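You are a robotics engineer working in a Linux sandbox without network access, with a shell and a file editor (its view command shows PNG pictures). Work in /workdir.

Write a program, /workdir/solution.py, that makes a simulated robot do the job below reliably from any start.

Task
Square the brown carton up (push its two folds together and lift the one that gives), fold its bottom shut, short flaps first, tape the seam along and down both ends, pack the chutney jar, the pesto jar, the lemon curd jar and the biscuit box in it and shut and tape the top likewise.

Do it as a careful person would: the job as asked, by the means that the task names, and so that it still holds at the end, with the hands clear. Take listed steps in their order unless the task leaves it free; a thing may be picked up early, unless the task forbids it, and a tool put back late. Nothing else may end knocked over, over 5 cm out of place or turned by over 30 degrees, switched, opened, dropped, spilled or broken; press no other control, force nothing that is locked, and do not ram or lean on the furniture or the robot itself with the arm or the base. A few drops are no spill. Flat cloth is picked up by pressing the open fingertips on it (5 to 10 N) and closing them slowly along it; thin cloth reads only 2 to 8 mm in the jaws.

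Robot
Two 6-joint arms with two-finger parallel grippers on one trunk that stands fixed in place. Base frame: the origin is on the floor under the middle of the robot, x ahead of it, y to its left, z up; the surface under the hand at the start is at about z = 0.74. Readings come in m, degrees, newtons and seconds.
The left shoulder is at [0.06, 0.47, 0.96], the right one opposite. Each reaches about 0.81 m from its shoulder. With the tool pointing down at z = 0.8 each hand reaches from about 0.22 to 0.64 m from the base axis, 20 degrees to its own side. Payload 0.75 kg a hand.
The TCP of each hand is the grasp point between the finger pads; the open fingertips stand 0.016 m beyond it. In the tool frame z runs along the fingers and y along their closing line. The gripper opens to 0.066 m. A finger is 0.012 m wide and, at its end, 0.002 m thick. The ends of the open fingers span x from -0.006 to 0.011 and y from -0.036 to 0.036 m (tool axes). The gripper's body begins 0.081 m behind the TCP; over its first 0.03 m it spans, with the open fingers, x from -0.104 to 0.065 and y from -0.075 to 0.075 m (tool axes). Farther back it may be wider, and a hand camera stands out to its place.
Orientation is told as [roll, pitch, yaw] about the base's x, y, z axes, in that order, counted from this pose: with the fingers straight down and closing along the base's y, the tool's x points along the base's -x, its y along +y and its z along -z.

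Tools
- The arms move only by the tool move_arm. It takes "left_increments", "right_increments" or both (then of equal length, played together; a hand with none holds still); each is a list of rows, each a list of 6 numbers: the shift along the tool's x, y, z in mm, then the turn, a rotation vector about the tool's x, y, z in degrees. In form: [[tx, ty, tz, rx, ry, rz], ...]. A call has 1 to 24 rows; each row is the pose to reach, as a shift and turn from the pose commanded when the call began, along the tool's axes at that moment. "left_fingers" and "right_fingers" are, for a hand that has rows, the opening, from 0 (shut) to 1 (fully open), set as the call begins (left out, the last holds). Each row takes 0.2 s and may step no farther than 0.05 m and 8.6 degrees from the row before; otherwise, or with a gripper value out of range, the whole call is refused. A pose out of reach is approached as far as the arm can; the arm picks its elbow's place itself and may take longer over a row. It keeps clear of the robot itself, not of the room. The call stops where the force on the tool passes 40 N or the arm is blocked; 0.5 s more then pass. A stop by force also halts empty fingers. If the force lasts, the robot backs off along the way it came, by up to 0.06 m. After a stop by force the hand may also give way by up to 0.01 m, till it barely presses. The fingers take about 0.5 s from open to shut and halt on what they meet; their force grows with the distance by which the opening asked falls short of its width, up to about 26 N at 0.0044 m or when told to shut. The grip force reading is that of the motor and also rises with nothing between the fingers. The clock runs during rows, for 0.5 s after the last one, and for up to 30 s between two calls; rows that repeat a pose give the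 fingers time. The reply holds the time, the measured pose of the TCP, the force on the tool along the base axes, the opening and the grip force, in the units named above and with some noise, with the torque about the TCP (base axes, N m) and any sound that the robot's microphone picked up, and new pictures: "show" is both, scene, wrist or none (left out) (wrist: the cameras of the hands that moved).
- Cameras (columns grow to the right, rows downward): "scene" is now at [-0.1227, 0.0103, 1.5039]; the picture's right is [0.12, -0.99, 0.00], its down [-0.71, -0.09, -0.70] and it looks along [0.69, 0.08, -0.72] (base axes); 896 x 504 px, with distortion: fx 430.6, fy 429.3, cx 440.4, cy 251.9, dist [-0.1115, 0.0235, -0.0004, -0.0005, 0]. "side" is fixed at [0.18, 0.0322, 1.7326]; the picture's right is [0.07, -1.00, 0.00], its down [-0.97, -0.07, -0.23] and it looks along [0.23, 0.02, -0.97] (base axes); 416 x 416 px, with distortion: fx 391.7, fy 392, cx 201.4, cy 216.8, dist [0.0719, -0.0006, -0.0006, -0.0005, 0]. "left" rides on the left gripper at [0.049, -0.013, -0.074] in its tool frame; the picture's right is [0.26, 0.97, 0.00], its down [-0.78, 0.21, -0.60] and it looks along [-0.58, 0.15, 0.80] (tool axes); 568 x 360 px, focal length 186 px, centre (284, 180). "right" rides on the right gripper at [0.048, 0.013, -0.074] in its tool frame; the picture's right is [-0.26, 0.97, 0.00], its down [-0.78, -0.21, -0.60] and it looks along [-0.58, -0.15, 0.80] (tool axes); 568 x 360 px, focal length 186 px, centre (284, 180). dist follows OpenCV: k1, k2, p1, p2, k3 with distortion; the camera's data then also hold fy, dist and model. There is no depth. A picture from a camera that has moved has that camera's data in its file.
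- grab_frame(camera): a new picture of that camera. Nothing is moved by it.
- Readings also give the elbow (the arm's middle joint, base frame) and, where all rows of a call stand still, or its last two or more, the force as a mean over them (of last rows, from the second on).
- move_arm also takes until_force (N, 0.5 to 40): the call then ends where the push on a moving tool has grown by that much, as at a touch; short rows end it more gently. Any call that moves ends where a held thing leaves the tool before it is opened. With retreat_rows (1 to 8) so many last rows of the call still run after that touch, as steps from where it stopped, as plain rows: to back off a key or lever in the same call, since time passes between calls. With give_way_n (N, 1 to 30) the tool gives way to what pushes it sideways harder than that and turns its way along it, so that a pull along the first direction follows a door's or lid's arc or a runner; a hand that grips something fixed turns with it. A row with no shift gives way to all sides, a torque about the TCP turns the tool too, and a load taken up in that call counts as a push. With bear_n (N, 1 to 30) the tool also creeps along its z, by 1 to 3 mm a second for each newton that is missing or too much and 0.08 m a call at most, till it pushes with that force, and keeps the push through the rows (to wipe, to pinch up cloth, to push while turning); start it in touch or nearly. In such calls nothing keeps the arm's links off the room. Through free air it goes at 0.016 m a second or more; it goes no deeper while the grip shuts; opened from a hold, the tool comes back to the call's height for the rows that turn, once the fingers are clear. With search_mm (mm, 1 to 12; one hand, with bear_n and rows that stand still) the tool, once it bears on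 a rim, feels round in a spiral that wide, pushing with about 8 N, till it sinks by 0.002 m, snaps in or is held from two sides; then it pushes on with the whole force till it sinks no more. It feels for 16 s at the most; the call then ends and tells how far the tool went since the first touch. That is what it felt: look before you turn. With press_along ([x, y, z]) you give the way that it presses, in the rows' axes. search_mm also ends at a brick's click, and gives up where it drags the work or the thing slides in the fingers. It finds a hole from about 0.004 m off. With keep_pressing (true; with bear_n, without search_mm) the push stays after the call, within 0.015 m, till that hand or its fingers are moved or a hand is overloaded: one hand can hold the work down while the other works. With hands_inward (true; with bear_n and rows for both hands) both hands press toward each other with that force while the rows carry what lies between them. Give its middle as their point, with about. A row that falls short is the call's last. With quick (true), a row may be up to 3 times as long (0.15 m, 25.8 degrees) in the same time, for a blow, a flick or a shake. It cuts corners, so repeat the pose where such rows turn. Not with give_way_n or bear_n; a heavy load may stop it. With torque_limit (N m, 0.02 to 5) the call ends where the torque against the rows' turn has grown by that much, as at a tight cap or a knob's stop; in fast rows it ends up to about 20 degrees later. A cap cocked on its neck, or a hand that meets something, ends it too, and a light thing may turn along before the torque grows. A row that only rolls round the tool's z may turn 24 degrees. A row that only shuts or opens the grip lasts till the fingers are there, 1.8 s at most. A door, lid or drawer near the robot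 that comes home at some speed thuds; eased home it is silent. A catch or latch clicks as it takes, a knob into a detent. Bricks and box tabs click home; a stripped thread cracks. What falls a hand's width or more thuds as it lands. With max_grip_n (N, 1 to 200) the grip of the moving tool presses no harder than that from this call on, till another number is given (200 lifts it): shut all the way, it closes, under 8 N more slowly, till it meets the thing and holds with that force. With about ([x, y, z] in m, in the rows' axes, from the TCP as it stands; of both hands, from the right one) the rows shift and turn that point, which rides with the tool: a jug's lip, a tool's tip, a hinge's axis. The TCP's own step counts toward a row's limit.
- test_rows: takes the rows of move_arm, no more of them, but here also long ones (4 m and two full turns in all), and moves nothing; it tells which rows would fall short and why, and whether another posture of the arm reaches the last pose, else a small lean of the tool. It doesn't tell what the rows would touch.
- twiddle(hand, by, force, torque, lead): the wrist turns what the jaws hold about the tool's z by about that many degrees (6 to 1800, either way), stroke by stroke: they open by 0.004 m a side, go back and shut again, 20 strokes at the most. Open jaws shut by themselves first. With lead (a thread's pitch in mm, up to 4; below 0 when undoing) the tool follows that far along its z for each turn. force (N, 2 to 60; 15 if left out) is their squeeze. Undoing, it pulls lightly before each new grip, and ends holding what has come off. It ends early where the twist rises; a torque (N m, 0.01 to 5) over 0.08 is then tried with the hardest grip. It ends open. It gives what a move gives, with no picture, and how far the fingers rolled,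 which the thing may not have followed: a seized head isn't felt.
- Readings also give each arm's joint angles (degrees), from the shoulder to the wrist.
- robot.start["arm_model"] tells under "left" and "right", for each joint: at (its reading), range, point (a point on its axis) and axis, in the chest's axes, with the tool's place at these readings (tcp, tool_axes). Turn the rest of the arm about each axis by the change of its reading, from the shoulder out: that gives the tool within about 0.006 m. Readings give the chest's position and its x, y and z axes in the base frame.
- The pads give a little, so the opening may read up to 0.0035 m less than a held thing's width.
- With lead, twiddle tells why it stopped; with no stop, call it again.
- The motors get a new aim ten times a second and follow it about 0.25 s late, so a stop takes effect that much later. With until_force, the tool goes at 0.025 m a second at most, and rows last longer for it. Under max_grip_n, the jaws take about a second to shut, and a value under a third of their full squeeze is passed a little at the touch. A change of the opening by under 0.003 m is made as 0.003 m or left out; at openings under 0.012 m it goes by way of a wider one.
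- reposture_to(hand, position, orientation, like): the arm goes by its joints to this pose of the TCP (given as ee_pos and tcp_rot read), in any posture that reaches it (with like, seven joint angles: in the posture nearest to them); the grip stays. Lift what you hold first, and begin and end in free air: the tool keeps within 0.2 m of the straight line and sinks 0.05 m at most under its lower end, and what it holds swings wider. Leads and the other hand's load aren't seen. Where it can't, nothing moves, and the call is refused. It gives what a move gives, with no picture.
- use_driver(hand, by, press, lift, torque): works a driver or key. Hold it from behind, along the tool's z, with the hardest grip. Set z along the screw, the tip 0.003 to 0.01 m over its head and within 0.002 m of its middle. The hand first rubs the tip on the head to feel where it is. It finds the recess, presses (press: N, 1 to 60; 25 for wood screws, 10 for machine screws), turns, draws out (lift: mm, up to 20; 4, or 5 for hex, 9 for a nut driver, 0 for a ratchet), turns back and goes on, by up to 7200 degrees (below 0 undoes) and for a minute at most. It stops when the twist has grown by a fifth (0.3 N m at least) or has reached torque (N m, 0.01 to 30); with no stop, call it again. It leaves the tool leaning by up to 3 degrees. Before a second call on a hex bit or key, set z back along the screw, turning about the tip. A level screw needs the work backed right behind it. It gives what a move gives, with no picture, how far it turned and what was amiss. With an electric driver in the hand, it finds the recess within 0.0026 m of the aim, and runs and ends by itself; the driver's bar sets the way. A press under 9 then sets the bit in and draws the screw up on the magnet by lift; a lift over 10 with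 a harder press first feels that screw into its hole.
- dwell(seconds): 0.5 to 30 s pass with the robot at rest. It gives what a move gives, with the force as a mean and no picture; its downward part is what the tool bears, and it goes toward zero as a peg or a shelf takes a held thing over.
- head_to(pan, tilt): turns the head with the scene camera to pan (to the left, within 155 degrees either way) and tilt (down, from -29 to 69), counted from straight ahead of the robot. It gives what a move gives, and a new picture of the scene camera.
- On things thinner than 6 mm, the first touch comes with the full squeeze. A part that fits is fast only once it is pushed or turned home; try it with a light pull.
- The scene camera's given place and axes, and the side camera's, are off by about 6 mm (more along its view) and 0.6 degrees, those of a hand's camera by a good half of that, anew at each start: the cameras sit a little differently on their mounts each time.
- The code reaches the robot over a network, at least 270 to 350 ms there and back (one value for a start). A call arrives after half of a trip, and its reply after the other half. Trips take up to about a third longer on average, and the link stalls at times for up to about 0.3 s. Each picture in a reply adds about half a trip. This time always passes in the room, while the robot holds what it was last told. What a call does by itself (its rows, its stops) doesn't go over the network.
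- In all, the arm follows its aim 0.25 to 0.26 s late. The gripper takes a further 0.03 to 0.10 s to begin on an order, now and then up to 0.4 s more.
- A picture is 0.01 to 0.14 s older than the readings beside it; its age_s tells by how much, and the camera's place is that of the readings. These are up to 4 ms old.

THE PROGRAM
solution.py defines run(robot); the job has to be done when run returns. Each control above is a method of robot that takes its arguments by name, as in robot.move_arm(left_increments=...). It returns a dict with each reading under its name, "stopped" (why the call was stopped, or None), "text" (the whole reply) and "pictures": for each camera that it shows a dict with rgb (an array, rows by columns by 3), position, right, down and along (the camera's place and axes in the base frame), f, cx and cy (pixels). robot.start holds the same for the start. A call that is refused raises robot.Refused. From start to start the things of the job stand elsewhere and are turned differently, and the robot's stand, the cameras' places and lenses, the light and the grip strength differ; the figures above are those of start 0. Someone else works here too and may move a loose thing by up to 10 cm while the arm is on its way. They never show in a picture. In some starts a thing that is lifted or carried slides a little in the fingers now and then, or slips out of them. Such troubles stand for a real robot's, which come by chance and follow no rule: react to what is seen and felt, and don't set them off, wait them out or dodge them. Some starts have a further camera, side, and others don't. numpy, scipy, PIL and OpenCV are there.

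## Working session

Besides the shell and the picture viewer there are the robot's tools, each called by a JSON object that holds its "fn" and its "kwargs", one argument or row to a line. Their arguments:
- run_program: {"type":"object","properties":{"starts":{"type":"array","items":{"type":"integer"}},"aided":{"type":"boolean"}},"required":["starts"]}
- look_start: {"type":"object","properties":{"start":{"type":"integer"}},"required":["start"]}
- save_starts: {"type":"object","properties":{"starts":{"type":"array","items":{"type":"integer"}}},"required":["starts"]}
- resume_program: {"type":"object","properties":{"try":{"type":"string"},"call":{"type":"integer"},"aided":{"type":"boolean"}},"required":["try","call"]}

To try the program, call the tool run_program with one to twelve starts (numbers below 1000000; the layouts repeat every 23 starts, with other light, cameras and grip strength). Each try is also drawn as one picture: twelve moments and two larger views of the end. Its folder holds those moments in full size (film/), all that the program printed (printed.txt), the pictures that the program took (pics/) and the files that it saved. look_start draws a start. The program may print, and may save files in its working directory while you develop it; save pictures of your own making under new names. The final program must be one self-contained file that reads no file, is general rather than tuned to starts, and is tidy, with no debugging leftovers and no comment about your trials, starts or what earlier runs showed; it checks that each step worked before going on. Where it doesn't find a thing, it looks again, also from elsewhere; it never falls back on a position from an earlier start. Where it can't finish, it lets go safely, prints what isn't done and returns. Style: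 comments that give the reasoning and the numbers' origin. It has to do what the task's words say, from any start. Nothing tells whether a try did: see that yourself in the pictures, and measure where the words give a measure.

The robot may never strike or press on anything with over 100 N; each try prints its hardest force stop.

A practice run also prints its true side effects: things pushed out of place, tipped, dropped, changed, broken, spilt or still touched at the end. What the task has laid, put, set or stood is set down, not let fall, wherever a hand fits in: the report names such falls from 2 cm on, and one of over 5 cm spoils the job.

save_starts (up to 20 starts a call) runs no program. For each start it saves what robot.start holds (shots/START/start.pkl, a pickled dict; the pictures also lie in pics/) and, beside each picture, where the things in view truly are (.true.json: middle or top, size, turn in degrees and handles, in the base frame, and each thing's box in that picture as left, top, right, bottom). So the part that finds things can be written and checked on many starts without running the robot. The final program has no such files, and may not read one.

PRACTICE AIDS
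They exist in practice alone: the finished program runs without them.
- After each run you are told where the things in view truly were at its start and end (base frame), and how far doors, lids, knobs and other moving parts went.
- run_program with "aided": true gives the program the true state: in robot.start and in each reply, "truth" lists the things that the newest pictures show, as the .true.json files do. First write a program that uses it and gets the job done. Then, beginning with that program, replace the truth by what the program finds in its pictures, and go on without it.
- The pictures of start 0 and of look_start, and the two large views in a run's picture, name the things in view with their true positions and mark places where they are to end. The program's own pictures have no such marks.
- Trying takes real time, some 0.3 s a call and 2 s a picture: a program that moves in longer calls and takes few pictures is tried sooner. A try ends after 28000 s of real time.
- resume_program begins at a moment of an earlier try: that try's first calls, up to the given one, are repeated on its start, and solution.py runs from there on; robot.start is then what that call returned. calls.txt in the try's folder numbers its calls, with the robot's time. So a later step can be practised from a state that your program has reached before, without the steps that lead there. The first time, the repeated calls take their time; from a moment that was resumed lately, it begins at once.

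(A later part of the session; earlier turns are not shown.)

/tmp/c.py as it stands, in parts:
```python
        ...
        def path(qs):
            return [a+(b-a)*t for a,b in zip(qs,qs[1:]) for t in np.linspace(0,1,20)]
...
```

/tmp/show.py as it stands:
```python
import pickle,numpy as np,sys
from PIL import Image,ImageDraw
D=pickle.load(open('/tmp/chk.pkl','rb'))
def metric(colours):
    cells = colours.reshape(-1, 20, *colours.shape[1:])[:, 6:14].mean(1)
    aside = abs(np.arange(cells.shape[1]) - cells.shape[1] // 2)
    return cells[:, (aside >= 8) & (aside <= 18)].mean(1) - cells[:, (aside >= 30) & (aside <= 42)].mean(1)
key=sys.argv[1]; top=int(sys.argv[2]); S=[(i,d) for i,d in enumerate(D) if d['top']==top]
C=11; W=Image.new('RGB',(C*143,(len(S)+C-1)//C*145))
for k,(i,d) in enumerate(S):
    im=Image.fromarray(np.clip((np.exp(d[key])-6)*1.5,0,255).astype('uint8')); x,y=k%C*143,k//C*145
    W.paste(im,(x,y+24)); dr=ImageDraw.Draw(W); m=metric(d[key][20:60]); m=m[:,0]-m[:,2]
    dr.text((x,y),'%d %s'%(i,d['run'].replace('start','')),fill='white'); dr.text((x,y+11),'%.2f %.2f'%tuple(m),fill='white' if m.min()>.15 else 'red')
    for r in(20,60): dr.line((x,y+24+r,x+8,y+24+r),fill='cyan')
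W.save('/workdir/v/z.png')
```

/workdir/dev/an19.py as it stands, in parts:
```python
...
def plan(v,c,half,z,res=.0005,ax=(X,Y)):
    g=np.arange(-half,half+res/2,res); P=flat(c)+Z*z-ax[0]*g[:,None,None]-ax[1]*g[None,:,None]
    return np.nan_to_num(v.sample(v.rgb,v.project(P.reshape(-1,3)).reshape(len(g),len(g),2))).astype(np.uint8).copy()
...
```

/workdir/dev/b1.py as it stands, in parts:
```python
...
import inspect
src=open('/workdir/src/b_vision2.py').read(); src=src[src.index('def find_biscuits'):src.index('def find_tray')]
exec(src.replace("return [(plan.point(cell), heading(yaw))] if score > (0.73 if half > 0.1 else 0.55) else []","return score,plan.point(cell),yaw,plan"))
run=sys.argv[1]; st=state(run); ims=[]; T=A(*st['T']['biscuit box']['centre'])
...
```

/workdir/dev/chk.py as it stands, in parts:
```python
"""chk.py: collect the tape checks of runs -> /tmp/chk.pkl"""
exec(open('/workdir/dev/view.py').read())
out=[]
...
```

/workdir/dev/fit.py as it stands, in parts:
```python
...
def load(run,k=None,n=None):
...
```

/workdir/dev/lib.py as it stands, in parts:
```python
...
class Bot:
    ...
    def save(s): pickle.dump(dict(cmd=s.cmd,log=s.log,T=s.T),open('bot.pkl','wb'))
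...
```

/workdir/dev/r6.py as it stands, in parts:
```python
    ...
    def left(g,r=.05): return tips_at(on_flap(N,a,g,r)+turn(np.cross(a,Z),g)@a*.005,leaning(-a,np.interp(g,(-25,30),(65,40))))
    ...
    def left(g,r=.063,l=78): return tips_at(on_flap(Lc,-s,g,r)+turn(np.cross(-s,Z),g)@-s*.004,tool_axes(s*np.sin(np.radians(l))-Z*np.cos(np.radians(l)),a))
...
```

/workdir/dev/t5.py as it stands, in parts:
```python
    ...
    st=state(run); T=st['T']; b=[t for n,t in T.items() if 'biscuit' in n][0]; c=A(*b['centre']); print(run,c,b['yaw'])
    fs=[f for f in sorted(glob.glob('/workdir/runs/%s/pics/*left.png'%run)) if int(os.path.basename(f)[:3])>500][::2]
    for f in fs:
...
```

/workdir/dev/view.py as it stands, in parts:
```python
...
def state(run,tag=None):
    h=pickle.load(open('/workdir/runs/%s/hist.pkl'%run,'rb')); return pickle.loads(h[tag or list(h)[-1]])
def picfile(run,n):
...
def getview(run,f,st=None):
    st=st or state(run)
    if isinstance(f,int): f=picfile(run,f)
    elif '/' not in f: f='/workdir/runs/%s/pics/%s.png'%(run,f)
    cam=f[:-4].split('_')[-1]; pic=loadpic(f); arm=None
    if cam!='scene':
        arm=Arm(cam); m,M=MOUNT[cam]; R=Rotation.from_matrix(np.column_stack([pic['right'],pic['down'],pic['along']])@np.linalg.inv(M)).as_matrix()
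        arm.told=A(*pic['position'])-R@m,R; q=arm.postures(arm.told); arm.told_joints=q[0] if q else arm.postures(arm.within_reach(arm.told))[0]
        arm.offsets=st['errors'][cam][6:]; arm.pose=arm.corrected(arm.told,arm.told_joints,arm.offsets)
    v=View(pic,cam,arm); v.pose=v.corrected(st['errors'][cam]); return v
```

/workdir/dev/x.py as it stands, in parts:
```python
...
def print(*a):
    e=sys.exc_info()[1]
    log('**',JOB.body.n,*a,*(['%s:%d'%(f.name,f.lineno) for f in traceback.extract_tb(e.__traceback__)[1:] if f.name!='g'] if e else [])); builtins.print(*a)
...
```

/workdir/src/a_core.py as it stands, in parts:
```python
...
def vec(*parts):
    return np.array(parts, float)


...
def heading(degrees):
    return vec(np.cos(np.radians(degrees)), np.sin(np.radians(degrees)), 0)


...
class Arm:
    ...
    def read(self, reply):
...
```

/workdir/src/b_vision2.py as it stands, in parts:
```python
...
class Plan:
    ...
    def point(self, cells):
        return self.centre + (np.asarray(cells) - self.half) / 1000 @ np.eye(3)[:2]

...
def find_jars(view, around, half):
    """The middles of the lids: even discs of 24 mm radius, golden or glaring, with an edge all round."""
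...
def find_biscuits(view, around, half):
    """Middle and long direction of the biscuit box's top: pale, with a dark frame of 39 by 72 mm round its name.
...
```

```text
truly, parts that move: brown carton left wall turns from 90 (shut) to 0 (open) degrees: 2 at the start, 2 to 135 on the way, 87.5 at the end; brown carton left bottom flap turns from 90 (shut) to 0 (open) degrees: 0 at the start, -1.7 to 100.1 on the way, 89.7 at the end; brown carton front bottom flap turns from 90 (shut) to 0 (open) degrees: 0 at the start, -54.3 to 90.3 on the way, 90 at the end; brown carton back wall turns from 90 (shut) to 0 (open) degrees: 178 at the start, 45 to 178 on the way, 92.5 at the end; brown carton back bottom flap turns from 90 (shut) to 0 (open) degrees: 0 at the start, -14 to 90.3 on the way, 90 at the end; brown carton left top flap turns from 90 (shut) to 0 (open) degrees: 0 at the start, -30.5 to 107.2 on the way, 90 at the end; brown carton front top flap turns from 90 (shut) to 0 (open) degrees: 0 at the start, -51.9 to 90.3 on the way, 90.3 at the end; brown carton back top flap turns from 90 (shut) to 0 (open) degrees: 0 at the start, -54.1 to 90.4 on the way, 90.2 at the end
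The carton is packed, shut and taped.

start 277: the program ran to its end; ended at 1611 s after 809 calls; force stops 0; side effects: none; picture: runs/140_start277/film.png
truly, at the start (base frame, m): brown carton middle [0.42, -0.156, 0.742], turned -81.0 degrees; chutney jar middle [0.479, 0.147, 0.778], turned -77.0 degrees; brown carton inside top [0.376, -0.163, 0.818], turned -81.0 degrees; pesto jar middle [0.554, 0.175, 0.778], turned -68.0 degrees; lemon curd jar middle [0.629, 0.203, 0.778], turned -59.0 degrees; biscuit box middle [0.704, 0.231, 0.774], turned -69.0 degrees; brown carton left bottom flap middle [0.332, -0.145, 0.748], turned to 0.0 degrees (shut 90.0, open 0.0); brown carton front bottom flap middle [0.333, -0.171, 0.742], turned to 0.0 degrees (shut 90.0, open 0.0); brown carton left wall middle [0.416, -0.131, 0.748], turned to 2.0 degrees (shut 90.0, open 0.0); brown carton left top flap middle [0.5, -0.117, 0.748], turned to 0.0 degrees (shut 90.0, open 0.0); brown carton front top flap middle [0.508, -0.142, 0.742], turned to 0.0 degrees (shut 90.0, open 0.0); brown carton back bottom flap middle [0.357, -0.319, 0.751], turned to 0.0 degrees (shut 90.0, open 0.0); brown carton back wall middle [0.445, -0.304, 0.751], turned to 178.0 degrees (shut 90.0, open 0.0); brown carton back top flap middle [0.533, -0.289, 0.751], turned to 0.0 degrees (shut 90.0, open 0.0)
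truly, at the end (base frame, m): brown carton middle [0.377, -0.05, 0.792], turned -32.0 degrees; chutney jar middle [0.399, -0.138, 0.782], turned -121.0 degrees; brown carton inside top [0.336, -0.115, 0.748], turned -32.0 degrees; pesto jar middle [0.332, -0.162, 0.781], turned -175.0 degrees; lemon curd jar middle [0.271, -0.125, 0.782], turned -170.0 degrees; biscuit box middle [0.343, -0.08, 0.777], turned -121.0 degrees; brown carton back top flap middle [0.321, -0.152, 0.843], turned to 90.2 degrees (shut 90.0, open 0.0); brown carton right top flap middle [0.392, -0.152, 0.839], turned to 90.0 degrees (shut 90.0, open 0.0); brown carton back wall middle [0.301, -0.184, 0.792], turned to 92.5 degrees (shut 90.0, open 0.0); brown carton left top flap middle [0.286, -0.082, 0.839], turned to 90.0 degrees (shut 90.0, open 0.0); brown carton front top flap middle [0.357, -0.083, 0.843], turned to 90.3 degrees (shut 90.0, open 0.0); brown carton right wall middle [0.426, -0.171, 0.792], turned to 87.5 degrees (shut 90.0, open 0.0); brown carton left wall middle [0.252, -0.064, 0.792], turned to 87.5 degrees (shut 90.0, open 0.0); brown carton back bottom flap middle [0.321, -0.152, 0.742], turned to 90.0 degrees (shut 90.0, open 0.0); brown carton left bottom flap middle [0.286, -0.082, 0.745], turned to 89.7 degrees (shut 90.0, open 0.0); brown carton front bottom flap middle [0.357, -0.083, 0.742], turned to 90.0 degrees (shut 90.0, open 0.0)
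truly, parts that move: brown carton left bottom flap turns from 90 (shut) to 0 (open) degrees: 0 at the start, -1.8 to 96.8 on the way, 89.7 at the end; brown carton front bottom flap turns from 90 (shut) to 0 (open) degrees: 0 at the start, -54.5 to 90.3 on the way, 90 at the end; brown carton left wall turns from 90 (shut) to 0 (open) degrees: 2 at the start, 2 to 135 on the way, 87.5 at the end; brown carton left top flap turns from 90 (shut) to 0 (open) degrees: 0 at the start, -30.9 to 106.9 on the way, 90 at the end; brown carton front top flap turns from 90 (shut) to 0 (open) degrees: 0 at the start, -52.1 to 90.3 on the way, 90.3 at the end; brown carton back bottom flap turns from 90 (shut) to 0 (open) degrees: 0 at the start, -14.1 to 90.3 on the way, 90 at the end; brown carton back wall turns from 90 (shut) to 0 (open) degrees: 178 at the start, 45 to 178 on the way, 92.5 at the end; brown carton back top flap turns from 90 (shut) to 0 (open) degrees: 0 at the start, -53.9 to 90.3 on the way, 90.2 at the end
While shutting and taping the top: the tape does not cover the seam and both ends.
The carton is packed, shut and taped.
```

```bash
cd /workdir; cmp solution.py old/solution_140.py && echo same; python3 dev/tapes.py 140_start2{66,67,68,69,70,71}; cp v/m.png v/m1.png; python3 dev/tapes.py 140_start2{72,73,74,75,76,77}; cp v/m.png v/m2.png; python3 dev/chk.py 140; grep -n "nanmedian" src/*.py
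```

```text
same
140_start266 1 1 [1.06, 0.99]
140_start267 1 1 [1.06, 0.99]
140_start268 1 1 [1.07, 0.99]
140_start269 1 1 [1.07, 0.99]
140_start270 1 1 [1.07, 1.0]
140_start271 1 1 [1.06, 0.99]
140_start272 1 1 [1.07, 1.0]
140_start273 1 1 [1.06, 0.99]
140_start274 1 3 [1.06, 0.99, 0.99, 0.99]
140_start275 1 1 [1.06, 0.99]
140_start276 1 1 [1.06, 0.99]
140_start277 1 3 [1.06, 0.99, 0.99, 0.99]
28
src/b_vision2.py:150:    drop = np.nanmedian(pale[238:388] - plan.blue[230:380], axis=1)
```

View /workdir/v/m1.png

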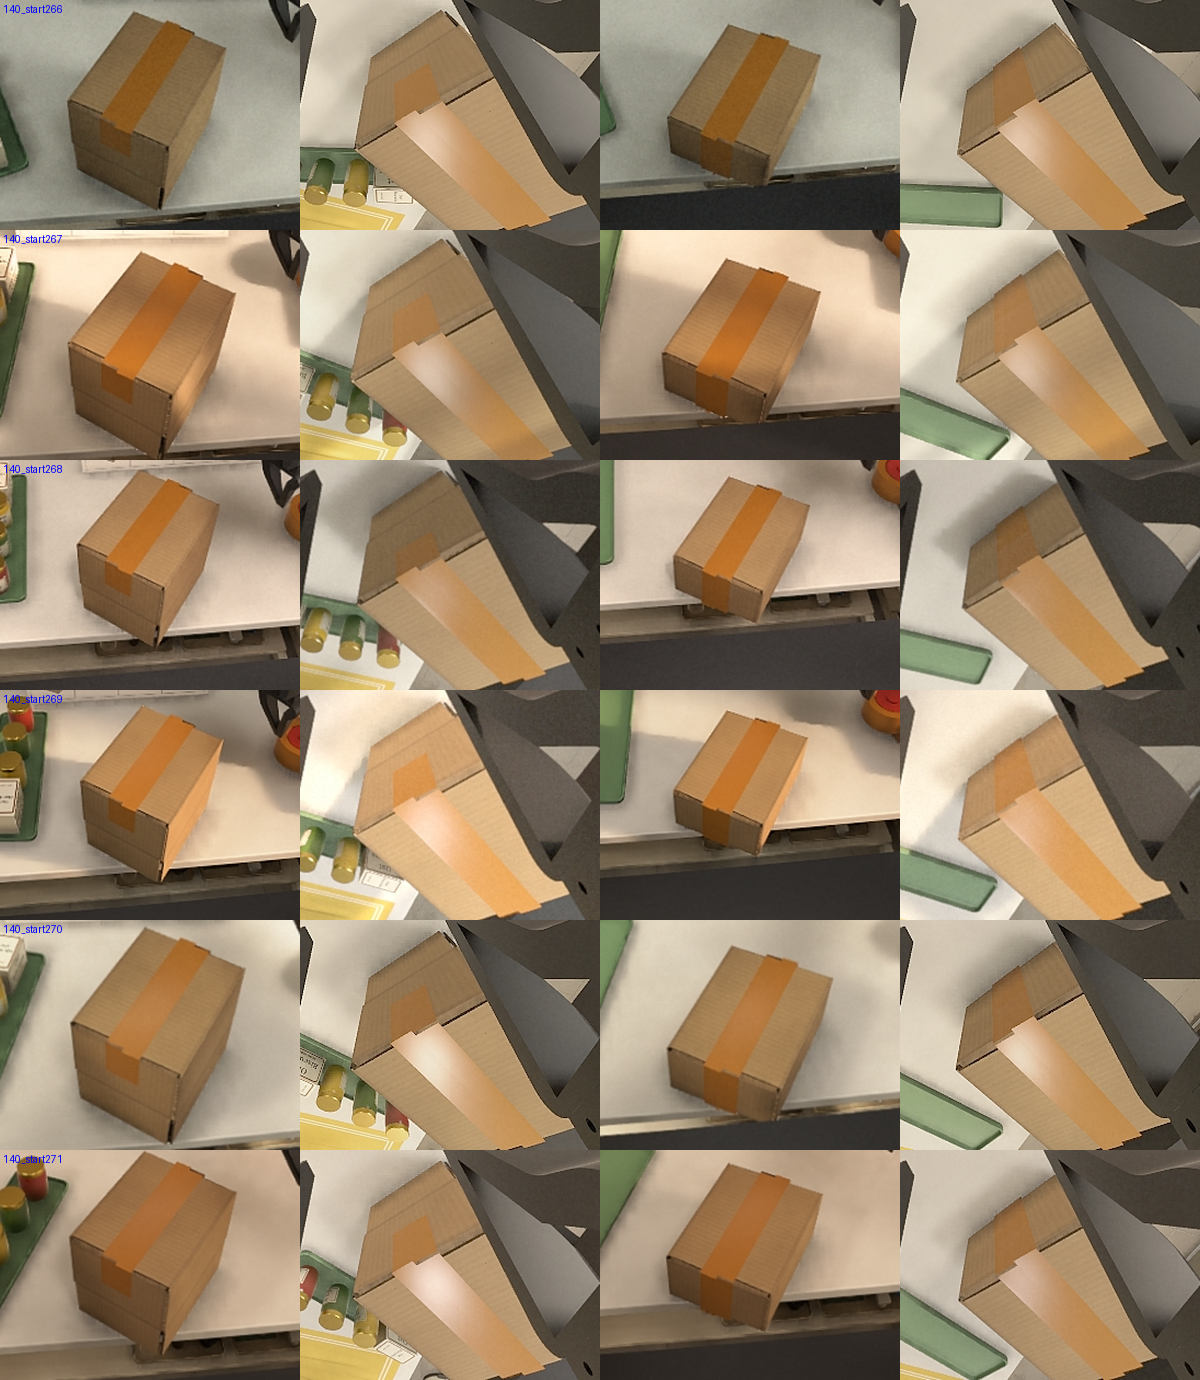

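View /workdir/v/m2.png

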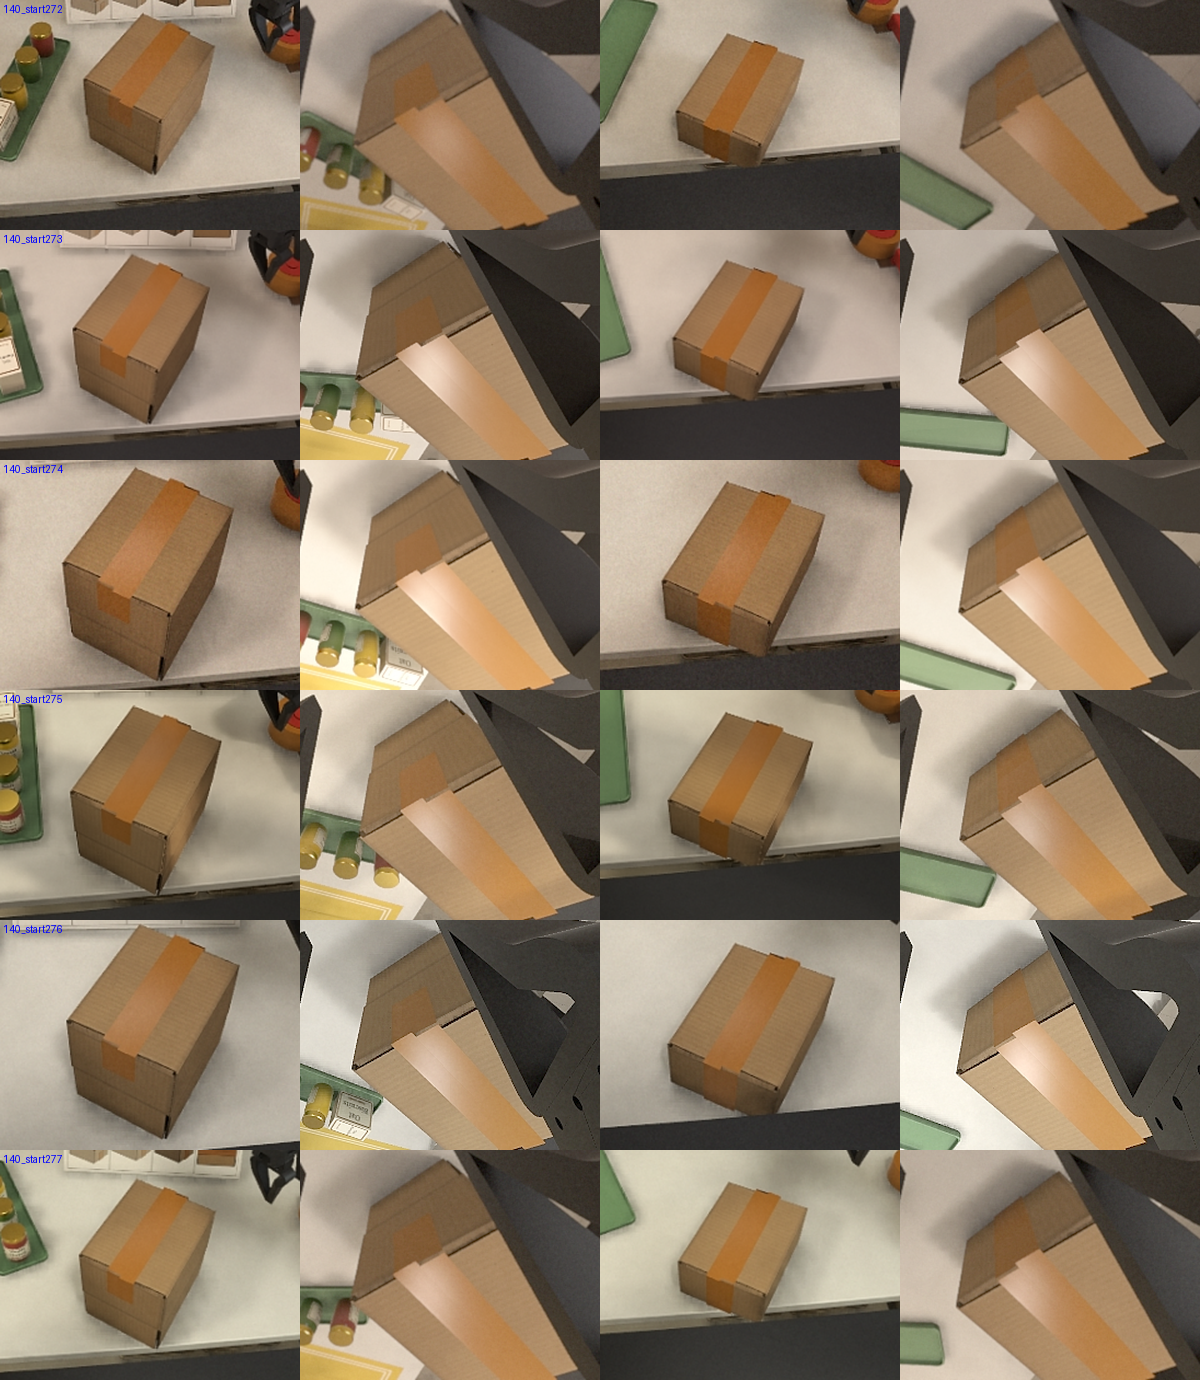

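```bash
cd /workdir; cat src/b_vision2.py; python3 /tmp/show.py near 1; cp v/z.png v/z1.png
```

```text
# ----------------------------------------------------------------------------
# The other things.  Each is sought in a plan: the picture as it would fall on the level of the thing's top.
# ----------------------------------------------------------------------------
TRAY_FLOOR = TABLE + 0.004
JAR = vec(0.052, 0.069)  # width between the jaws, height
BISCUITS = vec(0.045, 0.06)


class Plan:
    """A square of `half` metres around `centre` at 1 mm a pixel; rows run along x, columns along y."""

    def __init__(self, view, centre, half):
        self.half = round(half * 1000)
        self.centre = centre
        cells = np.indices((2 * self.half + 1,) * 2).reshape(2, -1).T
        pixels = view.project(self.point(cells)).reshape(2 * self.half + 1, -1, 2)
        self.log = np.log(np.nan_to_num(view.sample(view.rgb, pixels)) + 6)
        self.red, self.green, self.blue = np.moveaxis(self.log, 2, 0)

    def point(self, cells):
        return self.centre + (np.asarray(cells) - self.half) / 1000 @ np.eye(3)[:2]

    def blobs(self, mask, least):
        """Middle, long direction, length and width of each patch of at least `least` square millimetres."""
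        labels, count = ndimage.label(cv2.morphologyEx(mask.astype(np.uint8), cv2.MORPH_OPEN, np.ones((3, 3))))
        for label in 1 + np.flatnonzero(np.bincount(labels.ravel(), minlength=count + 1)[1:] >= least):
            points = self.point(np.argwhere(labels == label))
            way = np.linalg.eigh(np.cov(points.T))[1][:, 2]
            across = np.cross(Z, way)
            ends = np.percentile(points @ np.column_stack([way, across]), (0.5, 99.5), axis=0)
            yield way * ends[:, 0].mean() + across * ends[:, 1].mean() + Z * self.centre[2], way, *(ends[1] - ends[0])


def best_cell(score):
    return np.array(np.unravel_index(score.argmax(), score.shape))


def find_jars(view, around, half):
    """The middles of the lids: even discs of 24 mm radius, golden or glaring, with an edge all round."""
    plan = Plan(view, flat(around) + Z * (TRAY_FLOOR + JAR[1]), half)
    smooth = cv2.GaussianBlur(plan.log, (0, 0), 1)

    def step(way, inner, outer):
        ends = [cv2.warpAffine(smooth, np.column_stack([np.eye(2), way[:2] * radius]), smooth.shape[:2])
                for radius in (inner, outer)]
        change = np.linalg.norm(ends[1] - ends[0], axis=2)
        return change / (change + 0.2)

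    ways = [heading(angle) for angle in range(0, 360, 15)]
    edges = np.sort([step(way, 22, 26) for way in ways], axis=0)
    rough = np.mean([step(way, 14, 18) for way in ways[::2]], axis=0)
    tint, orange = plan.red - plan.blue, plan.red - plan.green
    gold = (tint > 0.2) & (orange > -0.12) & (orange < 0.33 * tint) | (plan.green > np.log(view.glare))
    score = (edges.mean(0) + edges[:8].mean(0) - rough) / 2 * cv2.blur(gold.astype(np.float32), (31, 31)) ** 2
    found = []
    while score.max() > (0.36 if half > 0.1 else 0.3):
        cell = best_cell(score)
        found.append(plan.point(cell))
        cv2.circle(score, cell[::-1].tolist(), 45, 0, -1)
    return found


def find_biscuits(view, around, half):
    """Middle and long direction of the biscuit box's top: pale, with a dark frame of 39 by 72 mm round its name.

    Glare and blur take most of the frame's contrast, so only its shape counts.  It matches by over 0.8, and
    nothing else by 0.7; from close by and aslant it may be 0.6, but then it is known where to look.
    """
    plan = Plan(view, flat(around) + Z * (TRAY_FLOOR + BISCUITS[1]), half)
    pale = (plan.red - plan.blue < 0.28) & (plan.green < np.maximum(plan.red + 0.1, plan.blue)) & (plan.blue > np.log(100))
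    layers = np.dstack([cv2.GaussianBlur(plan.blue, (0, 0), 1.4), pale]).astype(np.float32)
    rows, columns = abs(np.mgrid[-39:40, -20:21])
    frame = np.exp(-(np.maximum(rows - 36, columns - 19.3) / 3) ** 2)
    pattern = -np.float32(frame + 0.25 * np.exp(-(rows / 9) ** 2 - (columns / 13) ** 2))

    def match(yaw):
        turning = cv2.getRotationMatrix2D((plan.half,) * 2, -yaw, 1)
        light, white = cv2.split(cv2.warpAffine(layers, turning, layers.shape[:2]))
        steps = []
        for axis, size, edge in ((0, (30, 3), 36), (1, (3, 62), 19)):
            line = cv2.blur(light, size)
            steps += [np.roll(line, sign * (edge - 7), axis) - np.roll(line, sign * edge, axis) for sign in (1, -1)]
        shape = np.pad(cv2.matchTemplate(light, pattern, cv2.TM_CCOEFF_NORMED), ((39, 39), (20, 20)))
        score = shape * np.clip(np.min(steps, 0) / 0.04, 0, 1) * cv2.blur(white, (29, 61)) ** 2
        cell = best_cell(score)
        return score.max(), yaw, (cv2.invertAffineTransform(turning) @ (*cell[::-1], 1))[::-1]

    rough = max(map(match, range(-90, 90, 6)), key=lambda entry: entry[0])[1]
    score, yaw, cell = max(map(match, range(rough - 4, rough + 5)), key=lambda entry: entry[0])
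    return [(plan.point(cell), heading(yaw))] if score > (0.73 if half > 0.1 else 0.55) else []


def find_tray(view):
    """Points round the rim of the green tray."""
    plan = Plan(view, vec(0.5, 0.15, TABLE + 0.01), 0.36)
    green = (plan.green - plan.red > 0.15) & (plan.green - plan.blue > 0.05)
    green = ndimage.binary_opening(green, iterations=2)
    labels = ndimage.label(ndimage.maximum_filter(green, 61))[0] * green  # what stands on it cuts it in pieces
    cells = np.argwhere(labels == 1 + np.bincount(labels.ravel(), minlength=2)[1:].argmax())
    return rim(plan.point(cv2.boxPoints(cv2.minAreaRect(cells.astype(np.float32))))) if len(cells) > 3000 else None


def rim(corners):
    return np.vstack([np.linspace(a, b, 20) for a, b in zip(corners, np.roll(corners, 1, 0))])


# The front end of the tape gun's handle, the way from there to its nose, and the side that it lies on:
# 1 with the roll up, as it is laid out, -1 with the roll down, 0 on edge.
Gun = collections.namedtuple("Gun", "front nose side")


def reds(view, around, half):
    """The red patches on the table, and all points that are red or orange.

    The log ratio of red to green is 1.0 on the gun's handle and hub, 0.4 on its roll and 0.2 on card.  From afar
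    the handle's flank shows too, so the plan is drawn at half its height; from close above, at its top.
    """
    plan = Plan(view, flat(around) + Z * (TABLE + (0.04 if view.arm else 0.029)), half)
    warmth = plan.red - plan.green
    red = (warmth > 0.33) & (plan.green - plan.blue < 0.5 * warmth)
    return list(plan.blobs(red, 400)), plan.point(np.argwhere(warmth > 0.33))


def find_red(view, around, half):
    """The largest red patch: some part of the gun's handle or hub shows however it lies."""
    return max(reds(view, around, half)[0], key=lambda patch: patch[2] * patch[3], default=[None])[0]


def find_gun(view, around, half):
    """The tape gun, by its handle (21 by 131 mm, but its front may be hidden) and the roll ahead of it, 30 mm to the left."""
    patches, warm = reds(view, around, half)
    for middle, way, length, width in patches:
        ends = []
        for nose in (way, -way):
            ahead, left = (warm - middle) @ nose, (warm - middle) @ np.cross(Z, nose)
            ends.append((nose, left[(abs(ahead - 0.125) < 0.04) & (abs(left) < 0.08)]))
        nose, roll = max(ends, key=lambda end: len(end[1]))
        if 0.095 < length < 0.175 and width < 0.07 and len(roll) > 400:
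            front = middle + nose * (max(length / 2, 0.128 - length / 2) if view.arm else 0.066)
            return Gun(front, nose, int(np.clip(roll.mean() / 0.017, -1, 1)))
    return None


def find_table_edge(view):
    """How far ahead the table begins: coming toward the robot, the first darkening right across it."""
    plan = Plan(view, vec(0.25, -0.1, TABLE), 0.3)
    pale = np.where(plan.red - plan.blue < 0.25, plan.blue, np.nan)
    drop = np.nanmedian(pale[238:388] - plan.blue[230:380], axis=1)
    return plan.point((234 + np.flatnonzero(drop > 0.2).max(initial=0), 0))[0]
```

View /workdir/v/z1.png

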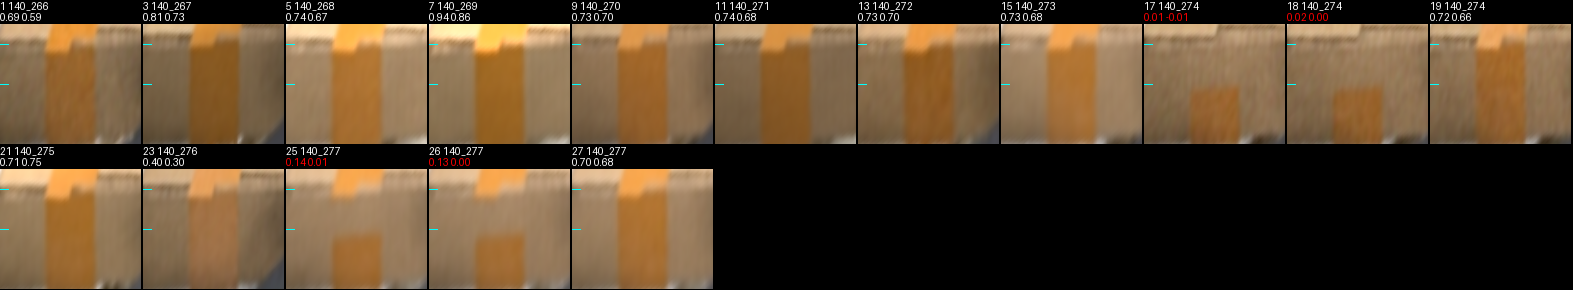

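```bash
cd /workdir; cat > /tmp/b267.py <<'E'
exec(open('/workdir/dev/view.py').read())
from PIL import Image,ImageDraw
run='140_start267'; d='/workdir/runs/'+run
fs=[f for f in sorted(glob.glob(d+'/pics/*left.png'),key=lambda f:int(os.path.basename(f).split('_')[0])) if int(os.path.basename(f).split('_')[0])>300]
st=dict(errors={c:np.zeros(12) for c in('scene','left','right')})
src=open('/workdir/src/b_vision2.py').read().replace('return [(plan.point(cell), heading(yaw))] if score > (0.73 if half > 0.1 else 0.55) else []','return score,plan.point(cell),yaw')
exec(src)
ims=[]
for f in fs:
    p=json.load(open(f[:-4]+'.json'))['position']
    if p[2]<1.03: continue
    v=getview(run,f,st); sc,pt,yaw=find_biscuits(v,vec(.479,.145,0),.27)
    print(os.path.basename(f),np.round(p,2),'%.2f'%sc,pt[:2],yaw,len(find_jars(v,vec(.479,.145,0),.27)))
    im=Image.open(f).convert('RGB'); ImageDraw.Draw(im).text((3,3),os.path.basename(f)+' %.2f'%sc,fill='red'); ims.append(im)
ims=ims[-9:]; W=Image.new('RGB',(568*3,360*3))
for i,im in enumerate(ims): W.paste(im,(i%3*568,i//3*360))
W.save('/workdir/v/z.png')
E
python3 /tmp/b267.py
```

```text
464_left.png [0.31 0.26 1.08] 0.76 [0.58  0.134] -11 3
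466_left.png [0.32 0.17 1.08] 0.73 [0.589 0.132] -11 3
492_left.png [0.31 0.27 1.08] 0.75 [0.58  0.134] -12 2
494_left.png [0.32 0.17 1.08] 0.70 [0.597 0.13 ] -11 3
496_left.png [0.26 0.3  1.08] 0.67 [0.574 0.134] -12 3
498_left.png [0.39 0.29 1.08] 0.70 [0.578 0.138] -11 2
500_left.png [0.38 0.21 1.08] 0.71 [0.585 0.136] -12 2
502_left.png [0.24 0.19 1.08] 0.65 [0.592 0.128] -11 2
530_left.png [0.31 0.26 1.08] 0.76 [0.58  0.133] -13 1
532_left.png [0.32 0.17 1.08] 0.71 [0.597 0.13 ] -11 2
534_left.png [0.26 0.3  1.08] 0.67 [0.574 0.133] -13 2
536_left.png [0.39 0.29 1.08] 0.73 [0.579 0.137] -12 1
538_left.png [0.38 0.21 1.08] 0.72 [0.586 0.135] -11 2
540_left.png [0.24 0.19 1.08] 0.67 [0.592 0.128] -11 3
568_left.png [0.31 0.26 1.08] 0.75 [0.58  0.134] -12 1
570_left.png [0.32 0.17 1.08] 0.71 [0.597 0.13 ] -11 1
572_left.png [0.26 0.3  1.08] 0.67 [0.574 0.133] -12 2
574_left.png [0.39 0.29 1.08] 0.71 [0.579 0.137] -12 0
576_left.png [0.38 0.21 1.08] 0.71 [0.585 0.136] -11 1
578_left.png [0.24 0.19 1.08] 0.67 [0.593 0.127] -11 2
588_left.png [0.31 0.27 1.08] 0.77 [0.58  0.134] -12 1
590_left.png [0.31 0.17 1.08] 0.74 [0.589 0.132] -11 1
```

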